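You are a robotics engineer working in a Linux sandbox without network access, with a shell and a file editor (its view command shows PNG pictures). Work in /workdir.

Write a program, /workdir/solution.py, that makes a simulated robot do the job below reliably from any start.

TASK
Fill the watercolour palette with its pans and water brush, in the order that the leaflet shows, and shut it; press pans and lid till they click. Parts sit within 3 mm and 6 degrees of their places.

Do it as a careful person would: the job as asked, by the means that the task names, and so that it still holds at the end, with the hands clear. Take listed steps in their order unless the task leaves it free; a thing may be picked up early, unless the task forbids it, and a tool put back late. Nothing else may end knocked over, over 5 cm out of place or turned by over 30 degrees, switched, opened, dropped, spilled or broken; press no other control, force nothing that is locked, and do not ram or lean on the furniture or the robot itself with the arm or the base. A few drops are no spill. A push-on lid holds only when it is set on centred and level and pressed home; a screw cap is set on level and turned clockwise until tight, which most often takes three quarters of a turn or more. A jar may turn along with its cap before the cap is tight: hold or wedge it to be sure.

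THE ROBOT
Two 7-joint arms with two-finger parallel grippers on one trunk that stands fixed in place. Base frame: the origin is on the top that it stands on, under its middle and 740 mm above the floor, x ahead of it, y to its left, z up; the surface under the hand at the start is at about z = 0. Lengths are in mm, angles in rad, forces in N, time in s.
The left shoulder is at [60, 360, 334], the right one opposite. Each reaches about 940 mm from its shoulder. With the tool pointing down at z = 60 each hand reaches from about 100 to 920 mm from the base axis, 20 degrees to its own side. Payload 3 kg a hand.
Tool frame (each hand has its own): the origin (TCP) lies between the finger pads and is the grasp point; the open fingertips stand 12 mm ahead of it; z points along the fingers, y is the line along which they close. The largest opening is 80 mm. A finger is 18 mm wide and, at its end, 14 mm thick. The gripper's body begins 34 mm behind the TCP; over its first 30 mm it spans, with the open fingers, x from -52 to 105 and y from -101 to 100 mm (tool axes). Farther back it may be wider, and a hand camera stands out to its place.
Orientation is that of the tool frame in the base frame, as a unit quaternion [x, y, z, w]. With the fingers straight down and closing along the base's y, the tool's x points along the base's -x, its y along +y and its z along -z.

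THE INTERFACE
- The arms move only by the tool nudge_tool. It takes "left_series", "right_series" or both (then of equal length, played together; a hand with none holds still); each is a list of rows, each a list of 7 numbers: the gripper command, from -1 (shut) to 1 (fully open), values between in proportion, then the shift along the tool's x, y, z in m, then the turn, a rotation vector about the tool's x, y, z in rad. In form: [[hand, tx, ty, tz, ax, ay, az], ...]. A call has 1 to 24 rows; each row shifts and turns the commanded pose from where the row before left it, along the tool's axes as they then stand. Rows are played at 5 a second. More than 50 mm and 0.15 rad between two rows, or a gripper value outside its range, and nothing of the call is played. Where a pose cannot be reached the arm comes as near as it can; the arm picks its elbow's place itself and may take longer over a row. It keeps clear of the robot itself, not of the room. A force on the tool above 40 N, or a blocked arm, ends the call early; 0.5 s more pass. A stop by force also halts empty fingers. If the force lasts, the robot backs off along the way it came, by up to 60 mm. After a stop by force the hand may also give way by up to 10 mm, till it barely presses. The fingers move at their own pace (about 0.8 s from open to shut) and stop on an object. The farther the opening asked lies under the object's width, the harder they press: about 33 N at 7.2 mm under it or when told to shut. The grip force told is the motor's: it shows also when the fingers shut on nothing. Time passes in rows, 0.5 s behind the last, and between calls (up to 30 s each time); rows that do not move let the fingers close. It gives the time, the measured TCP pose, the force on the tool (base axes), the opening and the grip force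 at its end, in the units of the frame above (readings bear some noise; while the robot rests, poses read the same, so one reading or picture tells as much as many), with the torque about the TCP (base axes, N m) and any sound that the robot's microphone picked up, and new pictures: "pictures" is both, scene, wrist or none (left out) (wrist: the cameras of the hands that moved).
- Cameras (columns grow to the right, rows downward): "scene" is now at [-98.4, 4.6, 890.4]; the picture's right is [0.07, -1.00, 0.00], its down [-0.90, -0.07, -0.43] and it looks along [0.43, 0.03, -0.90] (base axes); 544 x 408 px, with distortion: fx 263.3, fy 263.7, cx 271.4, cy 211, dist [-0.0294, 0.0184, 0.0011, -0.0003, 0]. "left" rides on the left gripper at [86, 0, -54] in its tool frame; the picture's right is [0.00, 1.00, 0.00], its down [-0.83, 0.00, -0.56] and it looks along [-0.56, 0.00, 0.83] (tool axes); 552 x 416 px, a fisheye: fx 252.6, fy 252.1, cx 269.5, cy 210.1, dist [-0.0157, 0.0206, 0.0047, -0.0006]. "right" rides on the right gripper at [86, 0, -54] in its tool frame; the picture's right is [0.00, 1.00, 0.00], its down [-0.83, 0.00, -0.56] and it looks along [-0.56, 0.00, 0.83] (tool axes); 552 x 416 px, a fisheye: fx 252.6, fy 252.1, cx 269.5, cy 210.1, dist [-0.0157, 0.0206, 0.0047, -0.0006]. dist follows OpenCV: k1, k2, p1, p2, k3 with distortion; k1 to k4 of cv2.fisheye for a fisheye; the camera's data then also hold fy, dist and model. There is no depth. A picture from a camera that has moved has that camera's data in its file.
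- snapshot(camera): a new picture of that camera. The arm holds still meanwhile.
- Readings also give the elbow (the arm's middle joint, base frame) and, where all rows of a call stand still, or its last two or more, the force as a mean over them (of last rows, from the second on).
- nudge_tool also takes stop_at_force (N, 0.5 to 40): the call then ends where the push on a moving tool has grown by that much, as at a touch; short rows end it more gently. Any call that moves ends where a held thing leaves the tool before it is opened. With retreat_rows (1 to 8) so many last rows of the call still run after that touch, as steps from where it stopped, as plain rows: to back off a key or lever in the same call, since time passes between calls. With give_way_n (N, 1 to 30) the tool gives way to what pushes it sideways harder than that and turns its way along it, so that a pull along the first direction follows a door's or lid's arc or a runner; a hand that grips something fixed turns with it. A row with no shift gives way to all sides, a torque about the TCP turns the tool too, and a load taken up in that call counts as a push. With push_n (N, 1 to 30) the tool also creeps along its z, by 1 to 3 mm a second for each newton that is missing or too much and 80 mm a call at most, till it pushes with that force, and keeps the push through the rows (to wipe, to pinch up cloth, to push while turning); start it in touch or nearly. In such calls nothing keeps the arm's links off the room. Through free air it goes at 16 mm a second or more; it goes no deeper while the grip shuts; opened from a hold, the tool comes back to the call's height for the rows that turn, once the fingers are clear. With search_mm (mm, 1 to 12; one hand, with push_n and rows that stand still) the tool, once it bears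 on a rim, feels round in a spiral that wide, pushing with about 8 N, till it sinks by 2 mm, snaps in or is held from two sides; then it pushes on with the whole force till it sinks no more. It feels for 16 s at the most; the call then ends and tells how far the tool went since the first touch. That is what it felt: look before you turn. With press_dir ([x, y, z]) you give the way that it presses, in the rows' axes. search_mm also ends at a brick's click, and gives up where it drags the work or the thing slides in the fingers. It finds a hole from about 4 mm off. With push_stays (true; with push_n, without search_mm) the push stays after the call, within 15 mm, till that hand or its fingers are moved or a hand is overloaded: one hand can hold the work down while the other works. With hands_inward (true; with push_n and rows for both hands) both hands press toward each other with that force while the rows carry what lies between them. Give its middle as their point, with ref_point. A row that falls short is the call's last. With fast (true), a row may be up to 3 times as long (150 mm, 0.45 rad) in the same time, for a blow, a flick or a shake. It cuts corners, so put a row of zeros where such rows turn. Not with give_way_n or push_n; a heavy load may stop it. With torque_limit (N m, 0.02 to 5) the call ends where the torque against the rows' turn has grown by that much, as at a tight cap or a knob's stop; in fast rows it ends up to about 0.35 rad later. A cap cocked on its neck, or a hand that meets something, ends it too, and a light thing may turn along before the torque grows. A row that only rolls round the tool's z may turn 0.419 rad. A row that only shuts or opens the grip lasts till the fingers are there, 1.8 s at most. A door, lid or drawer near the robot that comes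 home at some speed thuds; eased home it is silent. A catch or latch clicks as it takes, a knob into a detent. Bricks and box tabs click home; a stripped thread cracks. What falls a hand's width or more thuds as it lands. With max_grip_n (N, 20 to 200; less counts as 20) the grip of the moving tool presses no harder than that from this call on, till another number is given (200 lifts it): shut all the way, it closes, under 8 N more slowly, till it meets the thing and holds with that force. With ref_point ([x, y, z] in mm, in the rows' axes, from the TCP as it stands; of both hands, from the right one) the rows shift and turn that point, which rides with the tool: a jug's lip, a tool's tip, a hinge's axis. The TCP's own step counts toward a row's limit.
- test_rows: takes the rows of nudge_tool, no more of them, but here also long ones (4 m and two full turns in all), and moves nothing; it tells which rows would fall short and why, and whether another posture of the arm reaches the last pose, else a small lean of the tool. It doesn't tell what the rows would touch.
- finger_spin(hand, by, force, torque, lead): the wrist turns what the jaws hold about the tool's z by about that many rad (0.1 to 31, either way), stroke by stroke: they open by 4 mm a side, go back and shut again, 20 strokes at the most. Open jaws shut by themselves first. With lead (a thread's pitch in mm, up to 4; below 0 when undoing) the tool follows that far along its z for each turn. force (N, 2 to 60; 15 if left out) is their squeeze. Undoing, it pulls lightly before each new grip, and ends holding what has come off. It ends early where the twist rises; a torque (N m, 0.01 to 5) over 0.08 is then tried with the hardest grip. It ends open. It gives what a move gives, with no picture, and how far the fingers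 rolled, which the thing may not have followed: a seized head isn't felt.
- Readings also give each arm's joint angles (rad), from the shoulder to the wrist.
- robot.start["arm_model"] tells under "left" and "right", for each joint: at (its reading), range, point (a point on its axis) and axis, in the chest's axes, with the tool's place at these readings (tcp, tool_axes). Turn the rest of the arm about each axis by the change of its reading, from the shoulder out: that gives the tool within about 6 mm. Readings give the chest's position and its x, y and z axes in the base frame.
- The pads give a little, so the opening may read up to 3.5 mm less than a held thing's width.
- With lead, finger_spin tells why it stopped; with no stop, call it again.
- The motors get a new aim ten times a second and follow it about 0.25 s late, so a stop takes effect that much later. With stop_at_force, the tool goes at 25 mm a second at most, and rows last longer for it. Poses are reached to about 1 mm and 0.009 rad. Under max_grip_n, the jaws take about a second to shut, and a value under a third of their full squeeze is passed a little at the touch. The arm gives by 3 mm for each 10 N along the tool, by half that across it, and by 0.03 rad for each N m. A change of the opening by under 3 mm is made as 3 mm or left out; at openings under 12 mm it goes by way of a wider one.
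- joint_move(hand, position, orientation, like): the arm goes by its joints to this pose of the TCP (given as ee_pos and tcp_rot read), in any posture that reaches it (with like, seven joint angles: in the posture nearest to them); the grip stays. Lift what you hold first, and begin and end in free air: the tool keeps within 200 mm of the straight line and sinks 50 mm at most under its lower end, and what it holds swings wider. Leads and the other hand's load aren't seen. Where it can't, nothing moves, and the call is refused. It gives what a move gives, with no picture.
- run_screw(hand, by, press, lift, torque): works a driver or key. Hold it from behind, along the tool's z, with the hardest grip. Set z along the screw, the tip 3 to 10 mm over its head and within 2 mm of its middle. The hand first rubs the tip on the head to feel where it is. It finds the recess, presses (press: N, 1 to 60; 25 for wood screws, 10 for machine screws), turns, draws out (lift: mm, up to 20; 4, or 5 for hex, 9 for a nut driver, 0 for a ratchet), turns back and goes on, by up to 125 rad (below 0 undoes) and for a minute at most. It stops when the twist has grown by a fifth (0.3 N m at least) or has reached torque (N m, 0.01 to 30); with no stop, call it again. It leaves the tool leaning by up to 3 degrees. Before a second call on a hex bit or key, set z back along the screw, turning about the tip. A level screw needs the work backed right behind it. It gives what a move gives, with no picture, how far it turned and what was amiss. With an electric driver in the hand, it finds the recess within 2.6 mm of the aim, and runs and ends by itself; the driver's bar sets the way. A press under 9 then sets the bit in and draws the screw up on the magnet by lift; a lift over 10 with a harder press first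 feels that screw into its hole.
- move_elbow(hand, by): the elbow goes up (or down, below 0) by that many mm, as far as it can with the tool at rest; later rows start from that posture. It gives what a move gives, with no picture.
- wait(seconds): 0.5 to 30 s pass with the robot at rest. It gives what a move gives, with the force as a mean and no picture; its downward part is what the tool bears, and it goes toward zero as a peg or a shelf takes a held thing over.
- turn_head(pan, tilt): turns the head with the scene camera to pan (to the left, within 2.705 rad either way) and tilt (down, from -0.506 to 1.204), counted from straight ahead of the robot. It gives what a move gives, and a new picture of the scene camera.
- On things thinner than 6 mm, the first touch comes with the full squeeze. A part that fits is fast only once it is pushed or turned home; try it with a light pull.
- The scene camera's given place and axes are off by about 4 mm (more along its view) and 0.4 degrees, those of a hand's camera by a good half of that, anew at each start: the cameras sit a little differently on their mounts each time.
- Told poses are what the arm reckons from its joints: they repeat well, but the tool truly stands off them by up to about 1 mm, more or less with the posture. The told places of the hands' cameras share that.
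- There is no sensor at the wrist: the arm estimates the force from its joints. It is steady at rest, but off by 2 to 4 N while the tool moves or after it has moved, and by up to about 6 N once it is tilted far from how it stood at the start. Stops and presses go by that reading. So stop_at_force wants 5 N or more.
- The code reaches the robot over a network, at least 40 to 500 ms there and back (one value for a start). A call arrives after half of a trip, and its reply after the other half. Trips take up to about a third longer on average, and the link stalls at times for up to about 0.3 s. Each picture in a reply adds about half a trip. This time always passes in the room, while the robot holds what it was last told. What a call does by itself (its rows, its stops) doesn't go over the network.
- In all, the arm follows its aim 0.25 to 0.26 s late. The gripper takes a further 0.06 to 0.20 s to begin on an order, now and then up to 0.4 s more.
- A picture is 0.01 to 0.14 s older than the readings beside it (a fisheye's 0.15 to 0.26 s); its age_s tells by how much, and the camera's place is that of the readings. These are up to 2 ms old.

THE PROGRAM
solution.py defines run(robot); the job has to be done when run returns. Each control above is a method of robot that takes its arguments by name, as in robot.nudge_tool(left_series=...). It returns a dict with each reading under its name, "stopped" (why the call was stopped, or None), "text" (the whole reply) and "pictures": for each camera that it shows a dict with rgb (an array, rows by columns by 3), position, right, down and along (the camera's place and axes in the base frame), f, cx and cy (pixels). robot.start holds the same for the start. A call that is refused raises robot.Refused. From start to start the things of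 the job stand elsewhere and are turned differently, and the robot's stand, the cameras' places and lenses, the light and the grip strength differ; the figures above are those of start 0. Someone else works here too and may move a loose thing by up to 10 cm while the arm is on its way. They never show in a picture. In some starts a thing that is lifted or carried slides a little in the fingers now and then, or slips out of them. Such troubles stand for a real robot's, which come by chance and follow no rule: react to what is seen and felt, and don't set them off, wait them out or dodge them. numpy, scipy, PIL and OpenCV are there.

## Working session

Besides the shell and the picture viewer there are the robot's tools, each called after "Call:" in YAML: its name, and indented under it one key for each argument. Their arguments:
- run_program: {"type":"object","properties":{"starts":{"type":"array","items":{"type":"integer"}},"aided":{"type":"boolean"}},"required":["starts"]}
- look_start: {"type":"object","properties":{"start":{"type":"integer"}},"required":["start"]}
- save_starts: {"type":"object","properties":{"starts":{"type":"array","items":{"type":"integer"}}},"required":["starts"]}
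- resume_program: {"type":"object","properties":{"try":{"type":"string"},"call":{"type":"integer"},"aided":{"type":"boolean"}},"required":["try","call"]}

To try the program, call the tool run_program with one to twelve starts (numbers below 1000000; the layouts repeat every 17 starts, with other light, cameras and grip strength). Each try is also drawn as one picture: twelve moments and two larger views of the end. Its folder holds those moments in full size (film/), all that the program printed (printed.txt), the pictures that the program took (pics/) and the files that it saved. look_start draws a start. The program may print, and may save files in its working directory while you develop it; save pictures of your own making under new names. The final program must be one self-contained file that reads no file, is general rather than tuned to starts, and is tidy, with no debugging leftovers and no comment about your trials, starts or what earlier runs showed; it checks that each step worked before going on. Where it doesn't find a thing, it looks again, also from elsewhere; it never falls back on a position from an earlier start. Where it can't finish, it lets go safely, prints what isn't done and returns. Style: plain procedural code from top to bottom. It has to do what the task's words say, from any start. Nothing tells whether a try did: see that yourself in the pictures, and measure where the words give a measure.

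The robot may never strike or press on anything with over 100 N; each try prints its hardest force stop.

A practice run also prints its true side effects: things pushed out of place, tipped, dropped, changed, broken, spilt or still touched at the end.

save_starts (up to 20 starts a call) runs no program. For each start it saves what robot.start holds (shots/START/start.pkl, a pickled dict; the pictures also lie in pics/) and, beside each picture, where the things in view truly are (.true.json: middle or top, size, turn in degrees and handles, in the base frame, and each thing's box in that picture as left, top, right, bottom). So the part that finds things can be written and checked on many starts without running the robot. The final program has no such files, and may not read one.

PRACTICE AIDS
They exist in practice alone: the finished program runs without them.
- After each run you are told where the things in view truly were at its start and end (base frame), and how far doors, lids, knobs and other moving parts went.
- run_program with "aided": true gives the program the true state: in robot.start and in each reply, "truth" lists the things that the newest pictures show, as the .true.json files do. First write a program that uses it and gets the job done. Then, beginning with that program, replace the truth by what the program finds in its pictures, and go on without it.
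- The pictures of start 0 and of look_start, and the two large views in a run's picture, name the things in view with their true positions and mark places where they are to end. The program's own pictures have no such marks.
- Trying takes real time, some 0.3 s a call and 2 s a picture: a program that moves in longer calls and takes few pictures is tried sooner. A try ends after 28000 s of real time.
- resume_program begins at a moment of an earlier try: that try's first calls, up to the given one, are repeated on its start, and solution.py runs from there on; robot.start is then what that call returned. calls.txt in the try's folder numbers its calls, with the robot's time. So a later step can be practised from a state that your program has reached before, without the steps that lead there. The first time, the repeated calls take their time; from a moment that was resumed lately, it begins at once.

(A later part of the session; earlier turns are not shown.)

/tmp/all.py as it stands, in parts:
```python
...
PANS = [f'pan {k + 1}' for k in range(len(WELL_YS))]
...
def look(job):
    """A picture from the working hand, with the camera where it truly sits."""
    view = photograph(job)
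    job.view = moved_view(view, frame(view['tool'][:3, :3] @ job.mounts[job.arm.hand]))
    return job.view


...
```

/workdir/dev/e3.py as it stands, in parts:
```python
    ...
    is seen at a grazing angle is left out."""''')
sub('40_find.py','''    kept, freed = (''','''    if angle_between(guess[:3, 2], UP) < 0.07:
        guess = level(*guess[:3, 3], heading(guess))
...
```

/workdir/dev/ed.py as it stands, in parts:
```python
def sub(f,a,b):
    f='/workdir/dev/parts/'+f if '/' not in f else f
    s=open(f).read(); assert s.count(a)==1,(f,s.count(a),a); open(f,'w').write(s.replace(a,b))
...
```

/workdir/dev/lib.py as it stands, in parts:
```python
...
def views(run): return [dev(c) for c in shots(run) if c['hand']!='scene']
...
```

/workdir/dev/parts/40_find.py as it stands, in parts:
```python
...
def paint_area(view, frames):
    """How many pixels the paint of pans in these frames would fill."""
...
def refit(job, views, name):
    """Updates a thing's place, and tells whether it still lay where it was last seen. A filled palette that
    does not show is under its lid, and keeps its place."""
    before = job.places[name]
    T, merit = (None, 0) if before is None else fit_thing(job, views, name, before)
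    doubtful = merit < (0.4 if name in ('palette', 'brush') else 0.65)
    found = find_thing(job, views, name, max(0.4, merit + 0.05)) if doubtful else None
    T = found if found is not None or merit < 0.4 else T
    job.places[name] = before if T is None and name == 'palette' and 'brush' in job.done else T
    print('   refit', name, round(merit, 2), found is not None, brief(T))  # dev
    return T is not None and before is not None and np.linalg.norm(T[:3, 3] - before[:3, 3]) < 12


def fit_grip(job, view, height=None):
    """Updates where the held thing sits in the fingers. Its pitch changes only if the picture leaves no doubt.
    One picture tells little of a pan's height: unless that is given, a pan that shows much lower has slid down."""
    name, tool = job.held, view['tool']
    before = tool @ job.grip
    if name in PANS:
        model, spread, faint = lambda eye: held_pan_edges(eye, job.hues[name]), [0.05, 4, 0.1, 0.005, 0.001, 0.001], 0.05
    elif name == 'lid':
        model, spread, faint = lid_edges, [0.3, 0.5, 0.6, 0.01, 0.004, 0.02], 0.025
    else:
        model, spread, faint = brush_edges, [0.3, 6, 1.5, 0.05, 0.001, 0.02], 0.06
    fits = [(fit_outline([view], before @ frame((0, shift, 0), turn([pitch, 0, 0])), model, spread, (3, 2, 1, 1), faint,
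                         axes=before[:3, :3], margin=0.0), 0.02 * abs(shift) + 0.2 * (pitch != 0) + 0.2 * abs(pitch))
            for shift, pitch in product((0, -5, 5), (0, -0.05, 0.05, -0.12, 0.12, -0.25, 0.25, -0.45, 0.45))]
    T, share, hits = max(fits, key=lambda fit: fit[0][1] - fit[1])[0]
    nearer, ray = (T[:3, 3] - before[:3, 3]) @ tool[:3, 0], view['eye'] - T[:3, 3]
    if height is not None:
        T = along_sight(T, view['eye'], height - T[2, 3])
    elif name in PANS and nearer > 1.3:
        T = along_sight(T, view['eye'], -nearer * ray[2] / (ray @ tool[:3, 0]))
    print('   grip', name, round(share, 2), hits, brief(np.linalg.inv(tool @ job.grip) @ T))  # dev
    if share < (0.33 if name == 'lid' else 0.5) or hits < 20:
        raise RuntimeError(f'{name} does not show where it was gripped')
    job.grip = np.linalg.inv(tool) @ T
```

```bash
cd /workdir/dev && cat parts/70_steps.py
```

```text
# ---------------------------------------------------------------- looking round

def missing(job):
    return [name for name, T in job.places.items() if T is None]


def survey(job):
    """Looks over the table and at the leaflet from above the near edge, and finds what shows from there."""
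    use_arm(job, RIGHT, afresh=True)
    views = []
    for y in (0, 170, 340):
        if job.board is None or y > job.board[1, 3] - 300:
            travel(job, np.array([300.0, y, 220, 0, 0, 0]))
            views.append(look(job))
    if job.board is None:
        job.board = find_board(job, views)
    if job.hues is None:
        job.leaflet, job.hues, job.barrel_first = study_leaflet(job, views)
    for name, before in list(job.places.items()):
        if refit(job, views, name) and name == 'palette':
            job.places[name] = before
    return views


def study_leaflet(job, views):
    """Faces the leaflet from one place after another till two pictures agree on what it asks for."""
    views = list(views)
    for (x, tilt), y in product(((350, -0.5), (380, -0.35)), (-120, -180, -70, -150, -10, -240)):
        way = route(job, np.array([x, job.board[1, 3] + y, 180, 0, tilt, 0]))
        if way is None:
            continue
        move(job, way)
        views.append(look(job))
        leaflet = find_leaflet(views[:3] + views[3:][-1:])
        readings = [read_leaflet(view, leaflet) for view in views] if leaflet is not None else []
        readings = [reading for reading in readings if reading is not None]
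        for (hues, barrel), (other_hues, other_barrel) in zip(readings, readings[1:]):
            if barrel == other_barrel and np.abs(wrap(hues - other_hues)).max() < 0.12:
                print('leaflet', len(views), brief(leaflet), np.degrees(hues).round(), barrel)  # dev
                return find_leaflet(views), dict(zip(PANS, hues + wrap(other_hues - hues) / 2)), barrel
    raise RuntimeError('the leaflet could not be read')


def search(job, wanted, near=None):
    """Surveys the table, then goes to where the camera sees most of the places and sides not seen yet, first of
    all near the given spot, till the wanted things show."""
    views, frames, weights = survey(job), [], []
    for x, y in product(np.arange(-180, 181, 40), np.arange(-280, 281, 40)):
        outside = np.array([abs(x), abs(y)]) - BOARD[:2] / 2
        frames.append(job.board @ frame((x, y, 9)))
        weights.append(1 if outside.max() < 30 else 0.2)
        for yaw in np.arange(4) * np.pi / 2:
            frames.append(job.board @ frame((x, y, 9), turn([0, 0, yaw]) @ turn([0, np.pi / 2, 0])))
            fell_off = 0 < outside.max() < 30 and (outside > 0) * np.sign([x, y]) @ [np.cos(yaw), np.sin(yaw)] > 0.5
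            weights.append(2 if fell_off else 0.1 * (outside.max() < 30))
    frames, weights = np.array(frames), np.array(weights)
    if near is not None:
        weights *= 1 + 30 * np.exp(-((frames[:, :2, 3] - near) ** 2).sum(axis=1) / 70 ** 2)
    for view in views:
        weights[paint_area(view, frames) > 150] *= 0.05
    lookouts = []
    for x, y, yaw in product(np.arange(-200, 161, 60), np.arange(-300, 301, 75), np.arange(8) * np.pi / 4):
        tool = frame(apply(job.board, (x, y, 125)), turn([0, 0, yaw]) @ DOWN)
        if room(job, tool, hand_points(OPEN)) > 15:
            view = dict(moved_view(job.view, tool @ np.linalg.inv(job.view['tool'])), tool=tool, opening=OPEN)
            lookouts += [(arm, tool, paint_area(view, frames) > 150) for arm in (RIGHT, LEFT) if strain(arm, tool) < 0.3]
    for _ in range(30):
        if not set(wanted) & set(missing(job)):
            return
        gains = [weights[seen].sum() * (1 if arm is job.arm else 0.6) for arm, _, seen in lookouts]
        arm, tool, seen = lookouts.pop(int(np.argmax(gains)))
        use_arm(job, arm)
        job.opening = OPEN
        way = route(job, pose_for(arm, tool))
        print('lookout', arm.hand, np.round(pose_for(arm, tool), 1), round(max(gains), 1), way is not None)  # dev
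        if way is not None:
            move(job, way)
            weights[seen] *= 0.15
            views.append(look(job))
            for name in missing(job):
                refit(job, views[-1 if name in PANS else -3:], name)
            for name in [name for name in missing(job) if name in PANS and name in wanted][:1]:
                job.places[name] = find_bare_pan(job, views, name)


# ---------------------------------------------------------------- handling things

def approach(job, name):
    """Chooses arm and grip, and brings the open hand over the thing. Returns the grip."""
    def alike(a, b):
        return b is not None and np.abs((a - b) / [3, 3, 9, 0.05, 0.05, 0.05]).max() < 1

    plans = pick_plans(job, name)
    while plans:
        cost, arm, pose, opening, grip, home = min(plans, key=lambda plan: plan[0] + 0.5 * (plan[1] is not job.arm))
        use_arm(job, arm)
        job.opening = opening
        if not route(job, backed(pose, 65), [pose]):
            plans = [plan for plan in plans if plan[1] is not arm or not alike(pose, plan[2])]
        elif home is not None and not can_reach_home(job, home):
            plans = [plan for plan in plans if plan[1] is not arm or not alike(home, plan[5])]
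        else:
            print('plan', name, arm.hand, round(cost, 2), np.round(pose, 2), opening, None if home is None else np.round(home, 2))  # dev
            if name == 'lid' and home is not None:
                travel(job, lifted(home, 30))
                if not refit(job, [look(job)], 'palette'):
                    raise RuntimeError('the palette has been moved')
            job.tried.append(tool_frame(pose)[:3, 1])
            travel(job, backed(pose, 65))
            return grip
    raise RuntimeError(f'there is no way to take {name}')


def can_reach_home(job, pose):
    """Whether the arm reaches a pose at the palette, with some room to spare towards its feet."""
    return route(job, lifted(pose, 30), [pose, pose - [2.5, 0, 0, 0, 0, 0]]) is not None


def pick_up(job, name):
    """Takes a thing and lifts it. False if it no longer lay as it had been seen, and nothing was touched."""
    grip, views = approach(job, name), []
    roll = np.linalg.inv(job.places[name]) @ tool_frame(job.pose) @ frame((0, 0, 65)) @ grip
    for back in (25, 0):
        views.append(look(job))
        unmoved = refit(job, views, name)
        job.views = (job.views[-3:] if unmoved else []) + views[-1:]
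        if not unmoved or len(job.views) > len(views) and not refit(job, job.views, name):
            return False
        tool = job.places[name] @ roll @ np.linalg.inv(grip)
        pose = pose_for(job.arm, tool)
        if (np.abs(pose[3:] - job.pose[3:]).max() > 0.3 or strain(job.arm, tool) == np.inf
                or room(job, tool, hand_points(job.opening), obstacles(job, name)) < 0.5):
            return False
        aim(job, backed(pose, back), **({} if back else {'stop_at_force': 12}))
    job.views = []
    set_fingers(job, 0)
    if width(job) < 0.7 * SIZES[name].min():
        raise RuntimeError(f'the fingers missed {name}')
    job.held, job.source, job.clicked = name, job.places[name] @ roll, False
    job.grip = np.linalg.inv(measured(job)) @ job.source
    job.grip[1, 3] = 0
    squared = abs(grip[1, 0]) > 0.99 and abs(width(job) + 1 - SIZES[name][0]) < 1.5
    if squared:
        job.grip[:3, :3] = turn(np.cross(job.grip[:3, 0] * np.sign(job.grip[1, 0]), [0, 1, 0])) @ job.grip[:3, :3]
    job.sure = name == 'brush' or squared and lies_square(job, name)
    print('   held', name, width(job), job.sure, brief(np.linalg.inv(job.grip)))  # dev
    job.places[name] = None
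    lift_hand(job)
    return True


def lift_hand(job, height=TRAVEL_HEIGHT):
    move(job, [lifted(job.pose, 8), raised(lifted(job.pose, 8), loaded_points(job), height)])


def let_go(job, slack=9):
    """Opens the fingers a little where they are, and lifts the hand clear."""
    job.held = None
    set_fingers(job, min(OPEN, width(job) + slack))
    lift_hand(job, TRAVEL_HEIGHT + 15)


def put_down(job):
    """Sets the held thing down where it can be taken afresh."""
    name = job.held
    for pose in ways_down(job):
        way = route(job, raised(pose, loaded_points(job)), [pose])
        if way is not None:
            print('down', name, np.round(pose, 2))  # dev
            move(job, way)
            move(job, [lifted(pose, 9)], stop_at_force=15)
            with suppress(RuntimeError):
                aim(job, pose, stop_at_force=8)
            T = measured(job) @ job.grip
            let_go(job)
            axis = 2 if T[2, 2] > 0.7 else np.abs(T[2, :3]).argmax()
            job.places[name] = frame(T[:3, 3], turn(-tilt_to(T[:3, axis] * np.sign(T[2, axis]))) @ T[:3, :3])
            refit(job, [look(job)], name)
            return
    raise RuntimeError(f'there is no place to set {name} down')


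def watch(job, height=None):
    """Measures the palette and the held thing in one picture."""
    view = look(job)
    fit_grip(job, view, height)
    if job.held != 'lid' and not refit(job, [view], 'palette'):
        raise RuntimeError('the palette has been moved')


def press(job):
    """Pushes down, a third harder each time, till something clicks or the force is firm; then eases off.
    The hand gives way to the side meanwhile, so as not to drag the palette."""
    start, first = job.pose, force(job)
    with suppress(RuntimeError):
        for _ in range(16):
            if job.clicked or force(job)[2] > 28:
                break
            depth = max(1.2, (measured(job)[2, 3] - job.pose[2]) / 3)
            move(job, [job.pose + np.r_[0.12 * (force(job) - first)[:2], -depth, 0, 0, 0]])
            print('   press', job.reading[job.arm.hand + '_ee_pos'], force(job), job.clicked)  # dev
        move(job, [0.3 * job.pose + 0.7 * np.r_[start[:2], measured(job)[2, 3], start[3:]]])


def sink_in(job, seat):
    """Lowers the pan, and feels about till it sinks past the rim of its well."""
    name = job.held
    offsets = [(0, 0, 0), (0, 0, 0), (0, 1, 0), (0, -1, 0), (0.8, 0, 0), (-0.8, 0, 0), (0, 0, 0.012), (0, 0, -0.012),
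               (0, 2, 0), (0, -2, 0), *product((1.1, -1.1), (1.1, -1.1), (0,))]
    for x, y, yaw in offsets:
        pose = home_pose(job, job.arm, name, job.grip, seat @ level(x, y, 0, yaw))
        for gap in (RIM + 3.5, RIM + 1.8, RIM - 3.3):
            aim(job, lifted(pose, gap))
        gap = measured(job)[2, 3] - pose[2]
        print('   sink', (x, y, yaw), np.round(pose_for(job.arm, measured(job)) - pose, 3), job.reading[job.arm.hand + '_force'])  # dev
        if job.clicked or gap < RIM - 1.5:
            return
        watch(job, job.places['palette'][2, 3] + HOMES[name][2] + RIM)
        move(job, [lifted(job.pose, gap - RIM + 9)])
        if not fits_well(job.grip):
            break
    raise RuntimeError(f'{name} did not sink into its well')


def hook_on(job, seat):
    """Lowers the lid aslant, with one corner beyond the palette's. Its end wall, and then its side wall, each
    nudge the palette into line before the opposite wall comes down."""
    ways = []
    for x, y in product((1, -1), repeat=2):
        corner = LID / 2 * [x, y, -1]
        steps = (((2, 2.8, 11), 1, 1), ((2, 2.8, 3.5), 1, 1), ((2, -1.8, 3.5), 1, 1), ((2, -2.3, 3.5), 0, 1),
                 ((-1, -2, 3.5), 0, 1), ((-1.4, -2, 2), 0, 0))
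        slants = [frame(corner + np.multiply(shift, (x, y, 1)), turn([-0.03 * y * pitch, 0.08 * x * roll, 0]))
                  for shift, pitch, roll in steps]
        ways.append([home_pose(job, job.arm, 'lid', job.grip, seat @ T @ frame(-corner)) for T in slants])
    for way in sorted(ways, key=lambda way: max(strain(job.arm, tool_frame(pose)) for pose in way)):
        if reaches(job, way):
            for pose in way[:1] + way:
                aim(job, pose)
                print('   hook', np.round(pose - way[-1], 2), np.round(pose_for(job.arm, measured(job)) - pose, 3), force(job))  # dev
            job.places['palette'][:2, 3] = (measured(job) @ job.grip)[:2, 3]
            return
    raise RuntimeError('the arm cannot set the lid on')


def take_home(job):
    """Carries the held thing to the palette and leaves it there. False if this grip or arm won't do."""
    name = job.held
    if not (job.sure and ways_home(job, job.arm, name, job.grip)):
        return False
    fit_grip(job, look(job))
    for _, pose, seat in ways_home(job, job.arm, name, job.grip):
        way = route(job, raised(pose, loaded_points(job)), [pose])
        if way is not None:
            break
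    else:
        return False
    move(job, way)
    for gap in {'brush': (12, 2, 0), 'lid': (21, 15)}.get(name, (10, 7)):
        watch(job)
        if name in PANS and not fits_well(job.grip):
            return False
        aim(job, lifted(home_pose(job, job.arm, name, job.grip, seat), gap), stop_at_force=15)
    if name != 'brush':
        (hook_on if name == 'lid' else sink_in)(job, seat)
        press(job)
    let_go(job, 7 if name == 'brush' else 9)
    job.places[name] = job.places['palette'] @ level(*HOMES[name], heading(seat))
    return True


def lies_home(job, name):
    T = np.linalg.inv(job.places['palette'] @ frame(HOMES[name])) @ job.places[name]
    along = T[0, 0] * (1 if job.barrel_first else -1) if name == 'brush' else abs(T[0, 0])
    return np.abs(T[:2, 3]).max() < 3 and abs(T[2, 3]) < 4 and along > 0.997 and T[2, 2] > 0.97


def settle(job, name):
    """Looks whether a thing lies in its place and, unless it has clicked there, presses on it with the fingertips.
    True if it clicks or already lies as deep as it goes."""
    for _, arm, pose in sorted(best_ways_home(job, name), key=lambda way: way[1] is not job.arm):
        use_arm(job, arm)
        job.opening = OPEN
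        way = route(job, lifted(pose, 35), [] if job.clicked else [pose])
        if way is not None:
            break
    else:
        raise RuntimeError(f'the hand cannot reach the place of {name}')
    move(job, way)
    views = [look(job)]
    if not ((name == 'lid' or refit(job, views, 'palette')) and refit(job, views, name) and lies_home(job, name)):
        return False
    print('   sits', name, brief(np.linalg.inv(job.places['palette'] @ frame(HOMES[name])) @ job.places[name]))  # dev
    if job.clicked or name == 'brush':
        return True
    fingers = hand_points(0) @ tool_frame(pose)[:3, :3].T
    tips = fingers[fingers[:, 2] < fingers[:, 2].min() + 0.5].mean(axis=0)
    pose[:3] = apply(job.places['palette'], HOMES[name] + SIZES[name] * UP / 2) - tips
    set_fingers(job, 0)
    for gap in (9, -1.5):
        aim(job, lifted(pose, gap))
    gap = measured(job)[2, 3] - pose[2]
    print('   fingertips', gap)  # dev
    if gap < 2.8:
        press(job)
    lift_hand(job)
    return job.clicked or abs(gap) < 1


def lower(job):
    """Lowers the held thing where it is, till it touches."""
    move(job, [lifted(job.pose, -apply(measured(job), loaded_points(job))[:, 2].min())], stop_at_force=8)


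def recover(job):
    """After a mishap: sets down what the hand still holds, unless that has clicked home, and lifts the hand."""
    for step in (lift_hand, put_down, put_down, lower):
        with suppress(RuntimeError):
            if job.held and not job.clicked:
                step(job)
    with suppress(RuntimeError):
        let_go(job)


def bring_home(job, name):
    """Takes one thing to its place, by way of the board where it needs another grip or arm."""
    job.tried, job.regrips, job.clicked, unsettled = [], 0, False, False
    for _ in range(24):
        thing = name
        try:
            if {name, 'palette'} & set(missing(job)):
                search(job, [name, 'palette'], job.pose[:2])
            if {name, 'palette'} & set(missing(job)):
                break
            if lies_home(job, name) and not unsettled:
                unsettled = not settle(job, name)
                if unsettled:
                    continue
                del job.places[name]
                job.done.append(name)
                print('DONE', name, job.reading['t'])  # dev
                return
            thing, unsettled = hindrance(job, name) or name, False
            if pick_up(job, thing) and (thing != name or not take_home(job)):
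                put_down(job)
                job.tried, job.regrips = [], job.regrips + 1
        except (RuntimeError, job.robot.Refused) as trouble:
            print(f'{thing}: {trouble}; looking again')
            recover(job)
            job.places[thing] = job.places[name] = None
    raise RuntimeError(f'{name} could not be brought home')


# ---------------------------------------------------------------- the job

def run(robot):
    job = SimpleNamespace(robot=robot, reading=robot.start, arm=RIGHT, opening=OPEN, mounts={}, drift=np.zeros(3),
                          clicked=False, leaflet=None, board=None, hues=None, rests=[], held=None, done=[],
                          places=dict.fromkeys(['palette', 'lid', 'brush', *PANS]))
    try:
        take_over(job, RIGHT)
        move(job, [np.r_[350, job.pose[1:]]])
        take_over(job, LEFT)
        search(job, list(job.places))
        if job.places['brush'] is not None:
            job.rests = [(job.places['brush'] @ frame((0, y, -9.5)), REST) for y in (REST_Y, -REST_Y)]
        for name in ORDER:
            bring_home(job, name)
    except (RuntimeError, robot.Refused) as trouble:
        print(f'Stopped: {trouble}')
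    with suppress(RuntimeError, robot.Refused):
        if job.held:
            recover(job)
        lift_hand(job, 2 * TRAVEL_HEIGHT)
    left = [name for name in ORDER if name not in job.done]
    print('Not done: ' + ', '.join(left) if left else 'The palette is filled and shut.')
```

```bash
cd /workdir/dev && cp -r parts parts_v025 && python - <<'E'
from ed import *
sub('70_steps.py','''    """Takes a thing and lifts it. False if it no longer lay as it had been seen, and nothing was touched."""''',
'''    """Takes a thing and lifts it. False if it no longer lay as it had been seen, and nothing was touched.
    A pan that turns its paint away may not show on the white table: once found a second time, it is felt for."""''')
sub('70_steps.py','''        views.append(look(job))
        unmoved = refit(job, views, name)
        job.views = (job.views[-3:] if unmoved else []) + views[-1:]
        if not unmoved or len(job.views) > len(views) and not refit(job, job.views, name):
            return False
''','''        before = job.places[name]
        views.append(look(job))
        unmoved = refit(job, views, name)
        job.views = (job.views[-3:] if unmoved else []) + views[-1:]
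        if unmoved and len(job.views) > len(views):
            unmoved = refit(job, job.views, name)
        averted = name in PANS and paint_area(views[-1], before[None])[0] < 60
        if averted and job.places[name] is None and len(job.tried) > 1:
            job.places[name] = before
        elif not unmoved:
            return False
''')
sub('40_find.py',"share < (0.33 if name == 'lid' else 0.5)","share < (0.5 if name in PANS else 0.33)")
E
./build.sh; cat sm.py; cat tr.sh; cat rec.py brief.py
```

```text
1523 ../solution.py
import sys,re,glob,os
for d in sorted(sum([glob.glob('/workdir/runs/'+a) for a in sys.argv[1:]],[])):
    if not os.path.exists(d+'/trace.txt'): continue
    t=open(d+'/trace.txt').read()
    out=[]
    for seg in re.split(r'DONE .*\n',t):
        ev=''
        for m in re.finditer(r'plan \w+ ?\d? (l|r)|held |down |sink \([^)]*\) \[([^\]]*)\]|lookout|looking again|fingertips|press \[[^\]]*\] \[([^\]]*)\] True|sits',seg):
            s=m.group(0)
            ev+= m.group(1) if s.startswith('plan') else '' if s=='held ' else 'v' if s=='down ' else ' s%.1f'%float(m.group(2).split()[2]) if s.startswith('sink') else 'o' if s=='lookout' else '!' if s=='looking again' else 'F' if s=='fingertips' else '' if s=='sits' else ' c%.0f'%float(m.group(3).replace(',',' ').split()[2])
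        out.append(ev)
    print(os.path.basename(d),'|'.join(out))
#!/bin/bash
# usage: tr.sh run from-pattern count
sed 's/^ *//; s/\]    \[/] [/g; s/    \[/\n[/g; s/ False (/ (/; s/ -0\.0\([ )]\)/ 0\1/g; s/ 0\.0\([ )]\)/ 0\1/g; s/  */ /g' /workdir/runs/$1/trace.txt | awk -v p="$2" -v n="$3" '$0~p&&!s{s=1} s&&n-->0' | cut -c1-170


# ---- development wrapper: records every call
import pickle as _pickle, builtins as _b
_trace = []
def print(*a):
    _trace.append(' '.join(str(x) for x in a))
class _Rec:
    def __init__(self, robot):
        self._r = robot; self.start = robot.start; self.Refused = robot.Refused; self.log = [('start', {}, dict(robot.start))]
    def __getattr__(self, name):
        f = getattr(self._r, name)
        def call(**kw):
            try: r = f(**kw)
            except self._r.Refused as e:
                self.log.append((name, kw, str(e))); raise
            self.log.append((name, kw, dict(r)))
            if name == 'snapshot': _trace.append('      [pic %d call %d]' % (sum(l[0] == name for l in self.log) - 1, len(self.log) - 1))
            return r
        return call
_run = run
def run(robot):
    rec = _Rec(robot)
    try: _run(rec)
    finally:
        _pickle.dump(rec.log, open('rec.pkl', 'wb'))
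        open('trace.txt', 'w').write('\n'.join(_trace).replace(']\n   ', '] ') + '\n')
        _b.print('\n'.join([l for l in _trace if 'looking again' in l or l.startswith('Stopped')][-4:] + _trace[-1:]))


def brief(T):
    if T is None: return None
    tilt = tilt_to(T[:3, 2])
    return '(%.1f %.1f %.1f | %.1f %.1f yaw %.1f)' % (*T[:3, 3], *np.degrees(tilt[:2]), np.degrees(heading(turn(-tilt) @ T[:3, :3])))
np.set_printoptions(suppress=True, linewidth=200)
```

Call:
run_program:
  starts: [0,2,5,6,7,8,10,11,13,14]
  aided: true

```text
start 0: the program ran to its end; ended at 430 s after 388 calls; force stops 0; side effects: none; picture: runs/026_start0/film.png
truly, at the start (base frame, mm): water brush middle [436.0, 140.0, 24.0], turned -180.0 degrees; watercolour pan middle [235.0, -87.0, 12.0], turned 156.0 degrees; watercolour pan middle [228.0, 308.0, 12.0], turned 96.0 degrees; watercolour pan middle [244.0, -33.0, 12.0], turned -159.0 degrees; watercolour pan middle [396.0, 329.0, 12.0], turned -135.0 degrees; watercolour pan middle [355.0, -3.0, 12.0], turned -105.0 degrees; watercolour pan middle [446.0, 296.0, 12.0], turned 103.0 degrees; watercolour pan middle [436.0, 247.0, 12.0], turned -98.0 degrees; palette lid middle [360.0, 140.0, 16.0], turned -90.0 degrees; pocket palette leaflet middle [613.0, 56.0, 133.0], turned -91.0 degrees; small board middle [340.0, 140.0, 12.0], turned -90.0 degrees; watercolour palette middle [260.0, 140.0, 11.0], turned -90.0 degrees; yellow t-shirt middle [310.0, -298.0, 18.0], its own corners (two of the hem, then the upper outer ends) [[355.0, -234.0, 1.0], [324.0, -174.0, 2.0], [250.0, -244.0, 44.0], [391.0, -228.0, 16.0]], the middle of its top edge [318.0, -383.0, 34.0], 29% lying open
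truly, at the end (base frame, mm): water brush middle [243.0, 140.0, 18.0], turned -180.0 degrees; watercolour pan middle [267.0, 214.0, 18.0], turned 90.0 degrees; watercolour pan middle [268.0, 189.0, 18.0], turned 90.0 degrees; watercolour pan middle [268.0, 164.0, 18.0], turned -90.0 degrees; watercolour pan middle [268.0, 139.0, 18.0], turned 90.0 degrees; watercolour pan middle [268.0, 114.0, 18.0], turned -90.0 degrees; watercolour pan middle [268.0, 89.0, 18.0], turned 90.0 degrees; watercolour pan middle [268.0, 64.0, 18.0], turned -89.0 degrees; palette lid middle [260.0, 139.0, 19.0], turned -90.0 degrees; watercolour palette middle [260.0, 139.0, 11.0], turned -90.0 degrees; small board middle [340.0, 140.0, 12.0], turned -90.0 degrees; pocket palette leaflet middle [613.0, 56.0, 133.0], turned -91.0 degrees; yellow t-shirt middle [310.0, -298.0, 18.0], its own corners (two of the hem, then the upper outer ends) [[355.0, -234.0, 1.0], [324.0, -174.0, 2.0], [250.0, -244.0, 44.0], [391.0, -228.0, 16.0]], the middle of its top edge [318.0, -383.0, 34.0], 29% lying open
The palette is filled and shut.

start 2: the program ran to its end; ended at 518 s after 480 calls; force stops 0; side effects: none; picture: runs/026_start2/film.png
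truly, at the start (base frame, mm): water brush middle [436.0, 190.0, 24.0], turned -180.0 degrees; watercolour pan middle [363.0, -20.0, 12.0], turned -12.0 degrees; watercolour pan middle [199.0, 312.0, 10.0], turned -175.0 degrees; watercolour pan middle [374.0, 69.0, 12.0], turned 95.0 degrees; watercolour pan middle [475.0, 310.0, 10.0], turned 37.0 degrees; watercolour pan middle [206.0, -16.0, 10.0], turned 66.0 degrees; watercolour pan middle [399.0, 322.0, 12.0], turned -20.0 degrees; watercolour pan middle [244.0, 47.0, 12.0], turned -19.0 degrees; palette lid middle [360.0, 190.0, 16.0], turned -90.0 degrees; pocket palette leaflet middle [612.0, 202.0, 133.0], turned -90.0 degrees; small board middle [340.0, 190.0, 12.0], turned -90.0 degrees; watercolour palette middle [260.0, 190.0, 11.0], turned -90.0 degrees
truly, at the end (base frame, mm): water brush middle [243.0, 190.0, 18.0], turned 180.0 degrees; watercolour pan middle [268.0, 265.0, 18.0], turned -90.0 degrees; watercolour pan middle [268.0, 240.0, 18.0], turned 90.0 degrees; watercolour pan middle [268.0, 215.0, 18.0], turned 90.0 degrees; watercolour pan middle [268.0, 190.0, 18.0], turned 90.0 degrees; watercolour pan middle [268.0, 165.0, 18.0], turned 90.0 degrees; watercolour pan middle [268.0, 140.0, 18.0], turned -90.0 degrees; watercolour pan middle [268.0, 115.0, 18.0], turned -90.0 degrees; palette lid middle [260.0, 190.0, 19.0], turned -90.0 degrees; watercolour palette middle [260.0, 190.0, 11.0], turned -90.0 degrees; small board middle [340.0, 191.0, 12.0], turned -90.0 degrees; pocket palette leaflet middle [612.0, 202.0, 133.0], turned -90.0 degrees; yellow t-shirt middle [310.0, -248.0, 18.0], its own corners (two of the hem, then the upper outer ends) [[355.0, -184.0, 1.0],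 [324.0, -123.0, 2.0], [250.0, -194.0, 44.0], [391.0, -178.0, 16.0]], the middle of its top edge [319.0, -333.0, 34.0], 29% lying open
The palette is filled and shut.

start 5: the program ran to its end; ended at 680 s after 618 calls; force stops 0; side effects: none; picture: runs/026_start5/film.png
truly, at the start (base frame, mm): water brush middle [436.0, 390.0, 24.0], turned -180.0 degrees; watercolour pan middle [206.0, 193.0, 10.0], turned 67.0 degrees; watercolour pan middle [203.0, 552.0, 9.0], turned 22.0 degrees; watercolour pan middle [287.0, 213.0, 12.0], turned 153.0 degrees; watercolour pan middle [449.0, 511.0, 12.0], turned 148.0 degrees; watercolour pan middle [439.0, 212.0, 12.0], turned 83.0 degrees; watercolour pan middle [462.0, 572.0, 12.0], turned -15.0 degrees; watercolour pan middle [415.0, 562.0, 12.0], turned -131.0 degrees; palette lid middle [360.0, 390.0, 16.0], turned -90.0 degrees; small board middle [340.0, 390.0, 12.0], turned -90.0 degrees; watercolour palette middle [260.0, 390.0, 11.0], turned -90.0 degrees; pocket palette leaflet middle [600.0, 311.0, 133.0], turned -93.0 degrees; yellow t-shirt middle [310.0, -48.0, 18.0], its own corners (two of the hem, then the upper outer ends) [[355.0, 16.0, 1.0], [324.0, 77.0, 2.0], [250.0, 6.0, 44.0], [391.0, 22.0, 16.0]], the middle of its top edge [319.0, -133.0, 34.0], 29% lying open
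truly, at the end (base frame, mm): water brush middle [244.0, 397.0, 18.0], turned -180.0 degrees; watercolour pan middle [268.0, 470.0, 18.0], turned -91.0 degrees; watercolour pan middle [268.0, 445.0, 18.0], turned 90.0 degrees; watercolour pan middle [268.0, 420.0, 18.0], turned -90.0 degrees; watercolour pan middle [268.0, 395.0, 18.0], turned 90.0 degrees; watercolour pan middle [268.0, 370.0, 18.0], turned 90.0 degrees; watercolour pan middle [268.0, 345.0, 18.0], turned -90.0 degrees; watercolour pan middle [268.0, 320.0, 18.0], turned -90.0 degrees; palette lid middle [260.0, 395.0, 19.0], turned -90.0 degrees; watercolour palette middle [260.0, 395.0, 11.0], turned -90.0 degrees; small board middle [340.0, 391.0, 12.0], turned -90.0 degrees; pocket palette leaflet middle [600.0, 311.0, 133.0], turned -93.0 degrees; yellow t-shirt middle [310.0, -48.0, 18.0], its own corners (two of the hem, then the upper outer ends) [[355.0, 16.0, 1.0], [324.0, 77.0, 2.0], [250.0, 6.0, 44.0], [391.0, 22.0, 16.0]], the middle of its top edge [319.0, -133.0, 34.0], 29% lying open
brush: the palette has been moved; looking again
lid: it slipped out of the fingers; looking again
The palette is filled and shut.

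start 6: the program ran to its end; ended at 890 s after 706 calls; force stops 0; side effects: none; picture: runs/026_start6/film.png
truly, at the start (base frame, mm): water brush middle [436.0, 190.0, 24.0], turned -180.0 degrees; watercolour pan middle [223.0, 53.0, 12.0], turned -100.0 degrees; watercolour pan middle [457.0, 374.0, 12.0], turned -65.0 degrees; watercolour pan middle [298.0, -49.0, 9.0], turned -102.0 degrees; watercolour pan middle [294.0, 404.0, 12.0], turned 100.0 degrees; watercolour pan middle [389.0, 339.0, 12.0], turned 156.0 degrees; watercolour pan middle [454.0, 316.0, 12.0], turned -127.0 degrees; watercolour pan middle [199.0, 376.0, 10.0], turned 174.0 degrees; palette lid middle [360.0, 190.0, 16.0], turned -90.0 degrees; pocket palette leaflet middle [610.0, 152.0, 133.0], turned -86.0 degrees; small board middle [340.0, 190.0, 12.0], turned -90.0 degrees; watercolour palette middle [260.0, 190.0, 11.0], turned -90.0 degrees
truly, at the end (base frame, mm): water brush middle [244.0, 190.0, 18.0], turned 180.0 degrees; watercolour pan middle [268.0, 266.0, 18.0], turned -90.0 degrees; watercolour pan middle [268.0, 241.0, 18.0], turned -90.0 degrees; watercolour pan middle [268.0, 216.0, 18.0], turned -90.0 degrees; watercolour pan middle [268.0, 191.0, 18.0], turned 90.0 degrees; watercolour pan middle [268.0, 166.0, 18.0], turned 89.0 degrees; watercolour pan middle [268.0, 141.0, 18.0], turned 90.0 degrees; watercolour pan middle [268.0, 116.0, 18.0], turned -91.0 degrees; palette lid middle [260.0, 191.0, 19.0], turned -90.0 degrees; watercolour palette middle [260.0, 191.0, 11.0], turned -90.0 degrees; small board middle [340.0, 191.0, 12.0], turned -90.0 degrees; pocket palette leaflet middle [610.0, 152.0, 133.0], turned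 -86.0 degrees; yellow t-shirt middle [310.0, -248.0, 18.0], its own corners (two of the hem, then the upper outer ends) [[355.0, -184.0, 1.0], [324.0, -124.0, 2.0], [250.0, -194.0, 44.0], [391.0, -178.0, 16.0]], the middle of its top edge [318.0, -333.0, 34.0], 29% lying open
The palette is filled and shut.

start 7: the program ran to its end; ended at 601 s after 529 calls; force stops 0; side effects: none; picture: runs/026_start7/film.png
truly, at the start (base frame, mm): water brush middle [436.0, 290.0, 24.0], turned -180.0 degrees; watercolour pan middle [420.0, 135.0, 12.0], turned 166.0 degrees; watercolour pan middle [326.0, 479.0, 12.0], turned -156.0 degrees; watercolour pan middle [454.0, 53.0, 10.0], turned -24.0 degrees; watercolour pan middle [208.0, 433.0, 10.0], turned -176.0 degrees; watercolour pan middle [224.0, 113.0, 12.0], turned -61.0 degrees; watercolour pan middle [358.0, 531.0, 10.0], turned 170.0 degrees; watercolour pan middle [347.0, 116.0, 12.0], turned -38.0 degrees; palette lid middle [360.0, 290.0, 16.0], turned -90.0 degrees; pocket palette leaflet middle [612.0, 232.0, 133.0], turned -87.0 degrees; yellow t-shirt middle [310.0, -148.0, 18.0], its own corners (two of the hem, then the upper outer ends) [[355.0, -84.0, 1.0], [324.0, -23.0, 2.0], [250.0, -94.0, 44.0], [391.0, -78.0, 16.0]], the middle of its top edge [319.0, -233.0, 34.0], 29% lying open; small board middle [340.0, 290.0, 12.0], turned -90.0 degrees; watercolour palette middle [260.0, 290.0, 11.0], turned -90.0 degrees
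truly, at the end (base frame, mm): water brush middle [245.0, 293.0, 18.0], turned 179.0 degrees; watercolour pan middle [271.0, 366.0, 18.0], turned -91.0 degrees; watercolour pan middle [271.0, 341.0, 18.0], turned 89.0 degrees; watercolour pan middle [270.0, 316.0, 18.0], turned 89.0 degrees; watercolour pan middle [270.0, 291.0, 18.0], turned 89.0 degrees; watercolour pan middle [269.0, 266.0, 18.0], turned -91.0 degrees; watercolour pan middle [269.0, 241.0, 18.0], turned 89.0 degrees; watercolour pan middle [269.0, 216.0, 18.0], turned -91.0 degrees; palette lid middle [262.0, 291.0, 19.0], turned -91.0 degrees; watercolour palette middle [262.0, 291.0, 11.0], turned -91.0 degrees; small board middle [340.0, 291.0, 12.0], turned -90.0 degrees; pocket palette leaflet middle [612.0, 232.0, 133.0], turned -87.0 degrees; yellow t-shirt middle [310.0, -148.0, 18.0], its own corners (two of the hem, then the upper outer ends) [[355.0, -84.0, 1.0], [324.0, -23.0, 2.0], [250.0, -94.0, 44.0], [391.0, -78.0, 16.0]], the middle of its top edge [319.0, -233.0, 34.0], 29% lying open
lid: lid does not show where it was gripped; looking again
The palette is filled and shut.

start 8: the program ran to its end; ended at 438 s after 405 calls; force stops 0; side effects: none; picture: runs/026_start8/film.png
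truly, at the start (base frame, mm): water brush middle [386.0, 140.0, 24.0], turned -180.0 degrees; watercolour pan middle [188.0, -47.0, 12.0], turned 27.0 degrees; watercolour pan middle [327.0, 13.0, 12.0], turned 180.0 degrees; watercolour pan middle [238.0, 303.0, 12.0], turned 11.0 degrees; watercolour pan middle [296.0, 295.0, 12.0], turned -23.0 degrees; watercolour pan middle [381.0, -17.0, 12.0], turned 56.0 degrees; watercolour pan middle [203.0, 265.0, 12.0], turned -175.0 degrees; watercolour pan middle [402.0, 288.0, 12.0], turned 111.0 degrees; palette lid middle [310.0, 140.0, 16.0], turned -90.0 degrees; pocket palette leaflet middle [582.0, 82.0, 133.0], turned -90.0 degrees; small board middle [290.0, 140.0, 12.0], turned -90.0 degrees; watercolour palette middle [210.0, 140.0, 11.0], turned -90.0 degrees
truly, at the end (base frame, mm): water brush middle [192.0, 140.0, 18.0], turned 0.0 degrees; watercolour pan middle [218.0, 214.0, 18.0], turned 90.0 degrees; watercolour pan middle [218.0, 189.0, 18.0], turned 90.0 degrees; watercolour pan middle [218.0, 164.0, 18.0], turned 90.0 degrees; watercolour pan middle [218.0, 139.0, 18.0], turned 90.0 degrees; watercolour pan middle [218.0, 114.0, 18.0], turned 89.0 degrees; watercolour pan middle [218.0, 89.0, 18.0], turned -90.0 degrees; watercolour pan middle [218.0, 64.0, 18.0], turned 90.0 degrees; palette lid middle [210.0, 139.0, 19.0], turned -90.0 degrees; watercolour palette middle [210.0, 139.0, 11.0], turned -90.0 degrees; small board middle [290.0, 140.0, 12.0], turned -90.0 degrees; pocket palette leaflet middle [582.0, 82.0, 133.0], turned -90.0 degrees; yellow t-shirt middle [260.0, -298.0, 18.0], its own corners (two of the hem, then the upper outer ends) [[305.0, -234.0, 1.0], [274.0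, -174.0, 2.0], [200.0, -244.0, 44.0], [341.0, -228.0, 16.0]], the middle of its top edge [268.0, -383.0, 34.0], 29% lying open
The palette is filled and shut.

start 10: the program ran to its end; ended at 726 s after 538 calls; force stops 0; side effects: none; picture: runs/026_start10/film.png
truly, at the start (base frame, mm): water brush middle [436.0, 390.0, 24.0], turned -180.0 degrees; watercolour pan middle [439.0, 190.0, 12.0], turned 55.0 degrees; watercolour pan middle [472.0, 400.0, 10.0], turned 4.0 degrees; watercolour pan middle [455.0, 275.0, 12.0], turned -80.0 degrees; watercolour pan middle [476.0, 513.0, 9.0], turned 101.0 degrees; watercolour pan middle [203.0, 523.0, 9.0], turned -162.0 degrees; watercolour pan middle [223.0, 576.0, 12.0], turned -29.0 degrees; watercolour pan middle [442.0, 589.0, 12.0], turned 29.0 degrees; palette lid middle [360.0, 390.0, 16.0], turned -90.0 degrees; small board middle [340.0, 390.0, 12.0], turned -90.0 degrees; watercolour palette middle [260.0, 390.0, 11.0], turned -90.0 degrees; pocket palette leaflet middle [614.0, 348.0, 133.0], turned -88.0 degrees; yellow t-shirt middle [310.0, -48.0, 18.0], its own corners (two of the hem, then the upper outer ends) [[355.0, 16.0, 1.0], [324.0, 77.0, 2.0], [250.0, 6.0, 44.0], [391.0, 22.0, 16.0]], the middle of its top edge [319.0, -133.0, 34.0], 29% lying open
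truly, at the end (base frame, mm): water brush middle [243.0, 396.0, 18.0], turned 180.0 degrees; watercolour pan middle [268.0, 472.0, 18.0], turned -90.0 degrees; watercolour pan middle [268.0, 447.0, 18.0], turned -90.0 degrees; watercolour pan middle [268.0, 422.0, 18.0], turned -90.0 degrees; watercolour pan middle [268.0, 397.0, 18.0], turned 90.0 degrees; watercolour pan middle [268.0, 372.0, 18.0], turned 90.0 degrees; watercolour pan middle [268.0, 347.0, 18.0], turned -90.0 degrees; watercolour pan middle [268.0, 322.0, 18.0], turned -90.0 degrees; palette lid middle [260.0, 397.0, 19.0], turned -90.0 degrees; watercolour palette middle [260.0, 397.0, 11.0], turned -90.0 degrees; small board middle [340.0, 391.0, 12.0], turned -90.0 degrees; pocket palette leaflet middle [614.0, 348.0, 133.0], turned -88.0 degrees
The palette is filled and shut.

start 11: the program ran to its end; ended at 656 s after 526 calls; force stops 0; side effects: none; picture: runs/026_start11/film.png
truly, at the start (base frame, mm): water brush middle [436.0, 390.0, 24.0], turned -180.0 degrees; watercolour pan middle [219.0, 176.0, 12.0], turned -105.0 degrees; watercolour pan middle [475.0, 415.0, 10.0], turned -161.0 degrees; watercolour pan middle [441.0, 198.0, 12.0], turned -82.0 degrees; watercolour pan middle [363.0, 578.0, 12.0], turned 36.0 degrees; watercolour pan middle [390.0, 268.0, 12.0], turned -101.0 degrees; watercolour pan middle [220.0, 597.0, 12.0], turned 52.0 degrees; watercolour pan middle [307.0, 590.0, 12.0], turned -46.0 degrees; palette lid middle [360.0, 390.0, 16.0], turned -90.0 degrees; pocket palette leaflet middle [619.0, 364.0, 133.0], turned -92.0 degrees; small board middle [340.0, 390.0, 12.0], turned -90.0 degrees; watercolour palette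 middle [260.0, 390.0, 11.0], turned -90.0 degrees; yellow t-shirt middle [310.0, -48.0, 18.0], its own corners (two of the hem, then the upper outer ends) [[355.0, 16.0, 1.0], [324.0, 76.0, 2.0], [250.0, 6.0, 44.0], [391.0, 22.0, 16.0]], the middle of its top edge [318.0, -133.0, 34.0], 29% lying open
truly, at the end (base frame, mm): water brush middle [245.0, 398.0, 18.0], turned 180.0 degrees; watercolour pan middle [269.0, 472.0, 18.0], turned 89.0 degrees; watercolour pan middle [269.0, 447.0, 18.0], turned 89.0 degrees; watercolour pan middle [269.0, 422.0, 18.0], turned 89.0 degrees; watercolour pan middle [268.0, 397.0, 18.0], turned -90.0 degrees; watercolour pan middle [268.0, 372.0, 18.0], turned -90.0 degrees; watercolour pan middle [268.0, 347.0, 18.0], turned -90.0 degrees; watercolour pan middle [268.0, 322.0, 18.0], turned -90.0 degrees; palette lid middle [260.0, 397.0, 19.0], turned -90.0 degrees; watercolour palette middle [260.0, 397.0, 11.0], turned -90.0 degrees; small board middle [340.0, 391.0, 12.0], turned -90.0 degrees; pocket palette leaflet middle [619.0, 364.0, 133.0], turned -92.0 degrees
The palette is filled and shut.

start 13: the program ran to its end; ended at 430 s after 387 calls; force stops 0; side effects: none; picture: runs/026_start13/film.png
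truly, at the start (base frame, mm): water brush middle [386.0, 140.0, 24.0], turned -180.0 degrees; watercolour pan middle [207.0, -22.0, 12.0], turned 83.0 degrees; watercolour pan middle [426.0, 271.0, 6.0], turned -3.0 degrees; watercolour pan middle [234.0, -79.0, 12.0], turned 101.0 degrees; watercolour pan middle [327.0, 257.0, 12.0], turned 90.0 degrees; watercolour pan middle [318.0, -64.0, 12.0], turned 95.0 degrees; watercolour pan middle [333.0, 306.0, 12.0], turned 77.0 degrees; watercolour pan middle [155.0, 161.0, 6.0], turned -179.0 degrees; palette lid middle [310.0, 140.0, 16.0], turned -90.0 degrees; pocket palette leaflet middle [558.0, 104.0, 133.0], turned -88.0 degrees; small board middle [290.0, 140.0, 12.0], turned -90.0 degrees; watercolour palette middle [210.0, 140.0, 11.0], turned -90.0 degrees
truly, at the end (base frame, mm): water brush middle [192.0, 140.0, 18.0], turned 180.0 degrees; watercolour pan middle [217.0, 214.0, 18.0], turned 90.0 degrees; watercolour pan middle [217.0, 189.0, 18.0], turned 90.0 degrees; watercolour pan middle [217.0, 164.0, 18.0], turned 90.0 degrees; watercolour pan middle [217.0, 139.0, 18.0], turned 90.0 degrees; watercolour pan middle [217.0, 114.0, 18.0], turned 91.0 degrees; watercolour pan middle [217.0, 89.0, 18.0], turned -90.0 degrees; watercolour pan middle [217.0, 64.0, 18.0], turned -90.0 degrees; palette lid middle [209.0, 139.0, 19.0], turned -90.0 degrees; watercolour palette middle [209.0, 139.0, 11.0], turned -90.0 degrees; small board middle [290.0, 141.0, 12.0], turned -90.0 degrees; pocket palette leaflet middle [558.0, 104.0, 133.0], turned -88.0 degrees; yellow t-shirt middle [260.0, -298.0, 18.0], its own corners (two of the hem, then the upper outer ends) [[305.0, -234.0, 1.0], [274.0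, -174.0, 2.0], [200.0, -244.0, 44.0], [341.0, -228.0, 16.0]], the middle of its top edge [269.0, -383.0, 34.0], 29% lying open
pan 3: the fingers missed pan 3; looking again
The palette is filled and shut.

start 14: the program ran to its end; ended at 576 s after 527 calls; force stops 0; side effects: none; picture: runs/026_start14/film.png
truly, at the start (base frame, mm): water brush middle [436.0, 390.0, 24.0], turned -180.0 degrees; watercolour pan middle [400.0, 219.0, 12.0], turned 107.0 degrees; watercolour pan middle [325.0, 528.0, 12.0], turned -175.0 degrees; watercolour pan middle [397.0, 553.0, 12.0], turned -61.0 degrees; watercolour pan middle [227.0, 592.0, 12.0], turned 21.0 degrees; watercolour pan middle [310.0, 172.0, 12.0], turned 25.0 degrees; watercolour pan middle [253.0, 257.0, 12.0], turned -42.0 degrees; watercolour pan middle [477.0, 376.0, 9.0], turned -61.0 degrees; palette lid middle [360.0, 390.0, 16.0], turned -90.0 degrees; small board middle [340.0, 390.0, 12.0], turned -90.0 degrees; watercolour palette middle [260.0, 390.0, 11.0], turned -90.0 degrees; pocket palette leaflet middle [621.0, 417.0, 133.0], turned -88.0 degrees; yellow t-shirt middle [310.0, -48.0, 18.0], its own corners (two of the hem, then the upper outer ends) [[355.0, 16.0, 1.0], [324.0, 77.0, 2.0], [250.0, 6.0, 44.0], [391.0, 22.0, 16.0]], the middle of its top edge [319.0, -133.0, 34.0], 29% lying open
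truly, at the end (base frame, mm): water brush middle [242.0, 391.0, 18.0], turned -180.0 degrees; watercolour pan middle [267.0, 469.0, 18.0], turned -90.0 degrees; watercolour pan middle [267.0, 444.0, 18.0], turned -90.0 degrees; watercolour pan middle [267.0, 419.0, 18.0], turned 90.0 degrees; watercolour pan middle [267.0, 394.0, 18.0], turned -90.0 degrees; watercolour pan middle [268.0, 369.0, 18.0], turned 90.0 degrees; watercolour pan middle [268.0, 344.0, 18.0], turned -90.0 degrees; watercolour pan middle [268.0, 319.0, 18.0], turned 90.0 degrees; palette lid middle [259.0, 394.0, 19.0], turned -90.0 degrees; watercolour palette middle [259.0, 394.0, 11.0], turned -90.0 degrees; small board middle [340.0, 391.0, 12.0], turned -90.0 degrees; pocket palette leaflet middle [621.0, 417.0, 133.0], turned -88.0 degrees; yellow t-shirt middle [310.0, -48.0, 18.0], its own corners (two of the hem, then the upper outer ends) [[355.0, 16.0, 1.0], [324.0, 77.0, 2.0], [250.0, 6.0, 44.0], [391.0, 22.0, 16.0]], the middle of its top edge [319.0, -133.0, 34.0], 29% lying open
pan 1: pan 1 did not sink into its well; looking again
brush: there is no way to take brush; looking again
The palette is filled and shut.
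```

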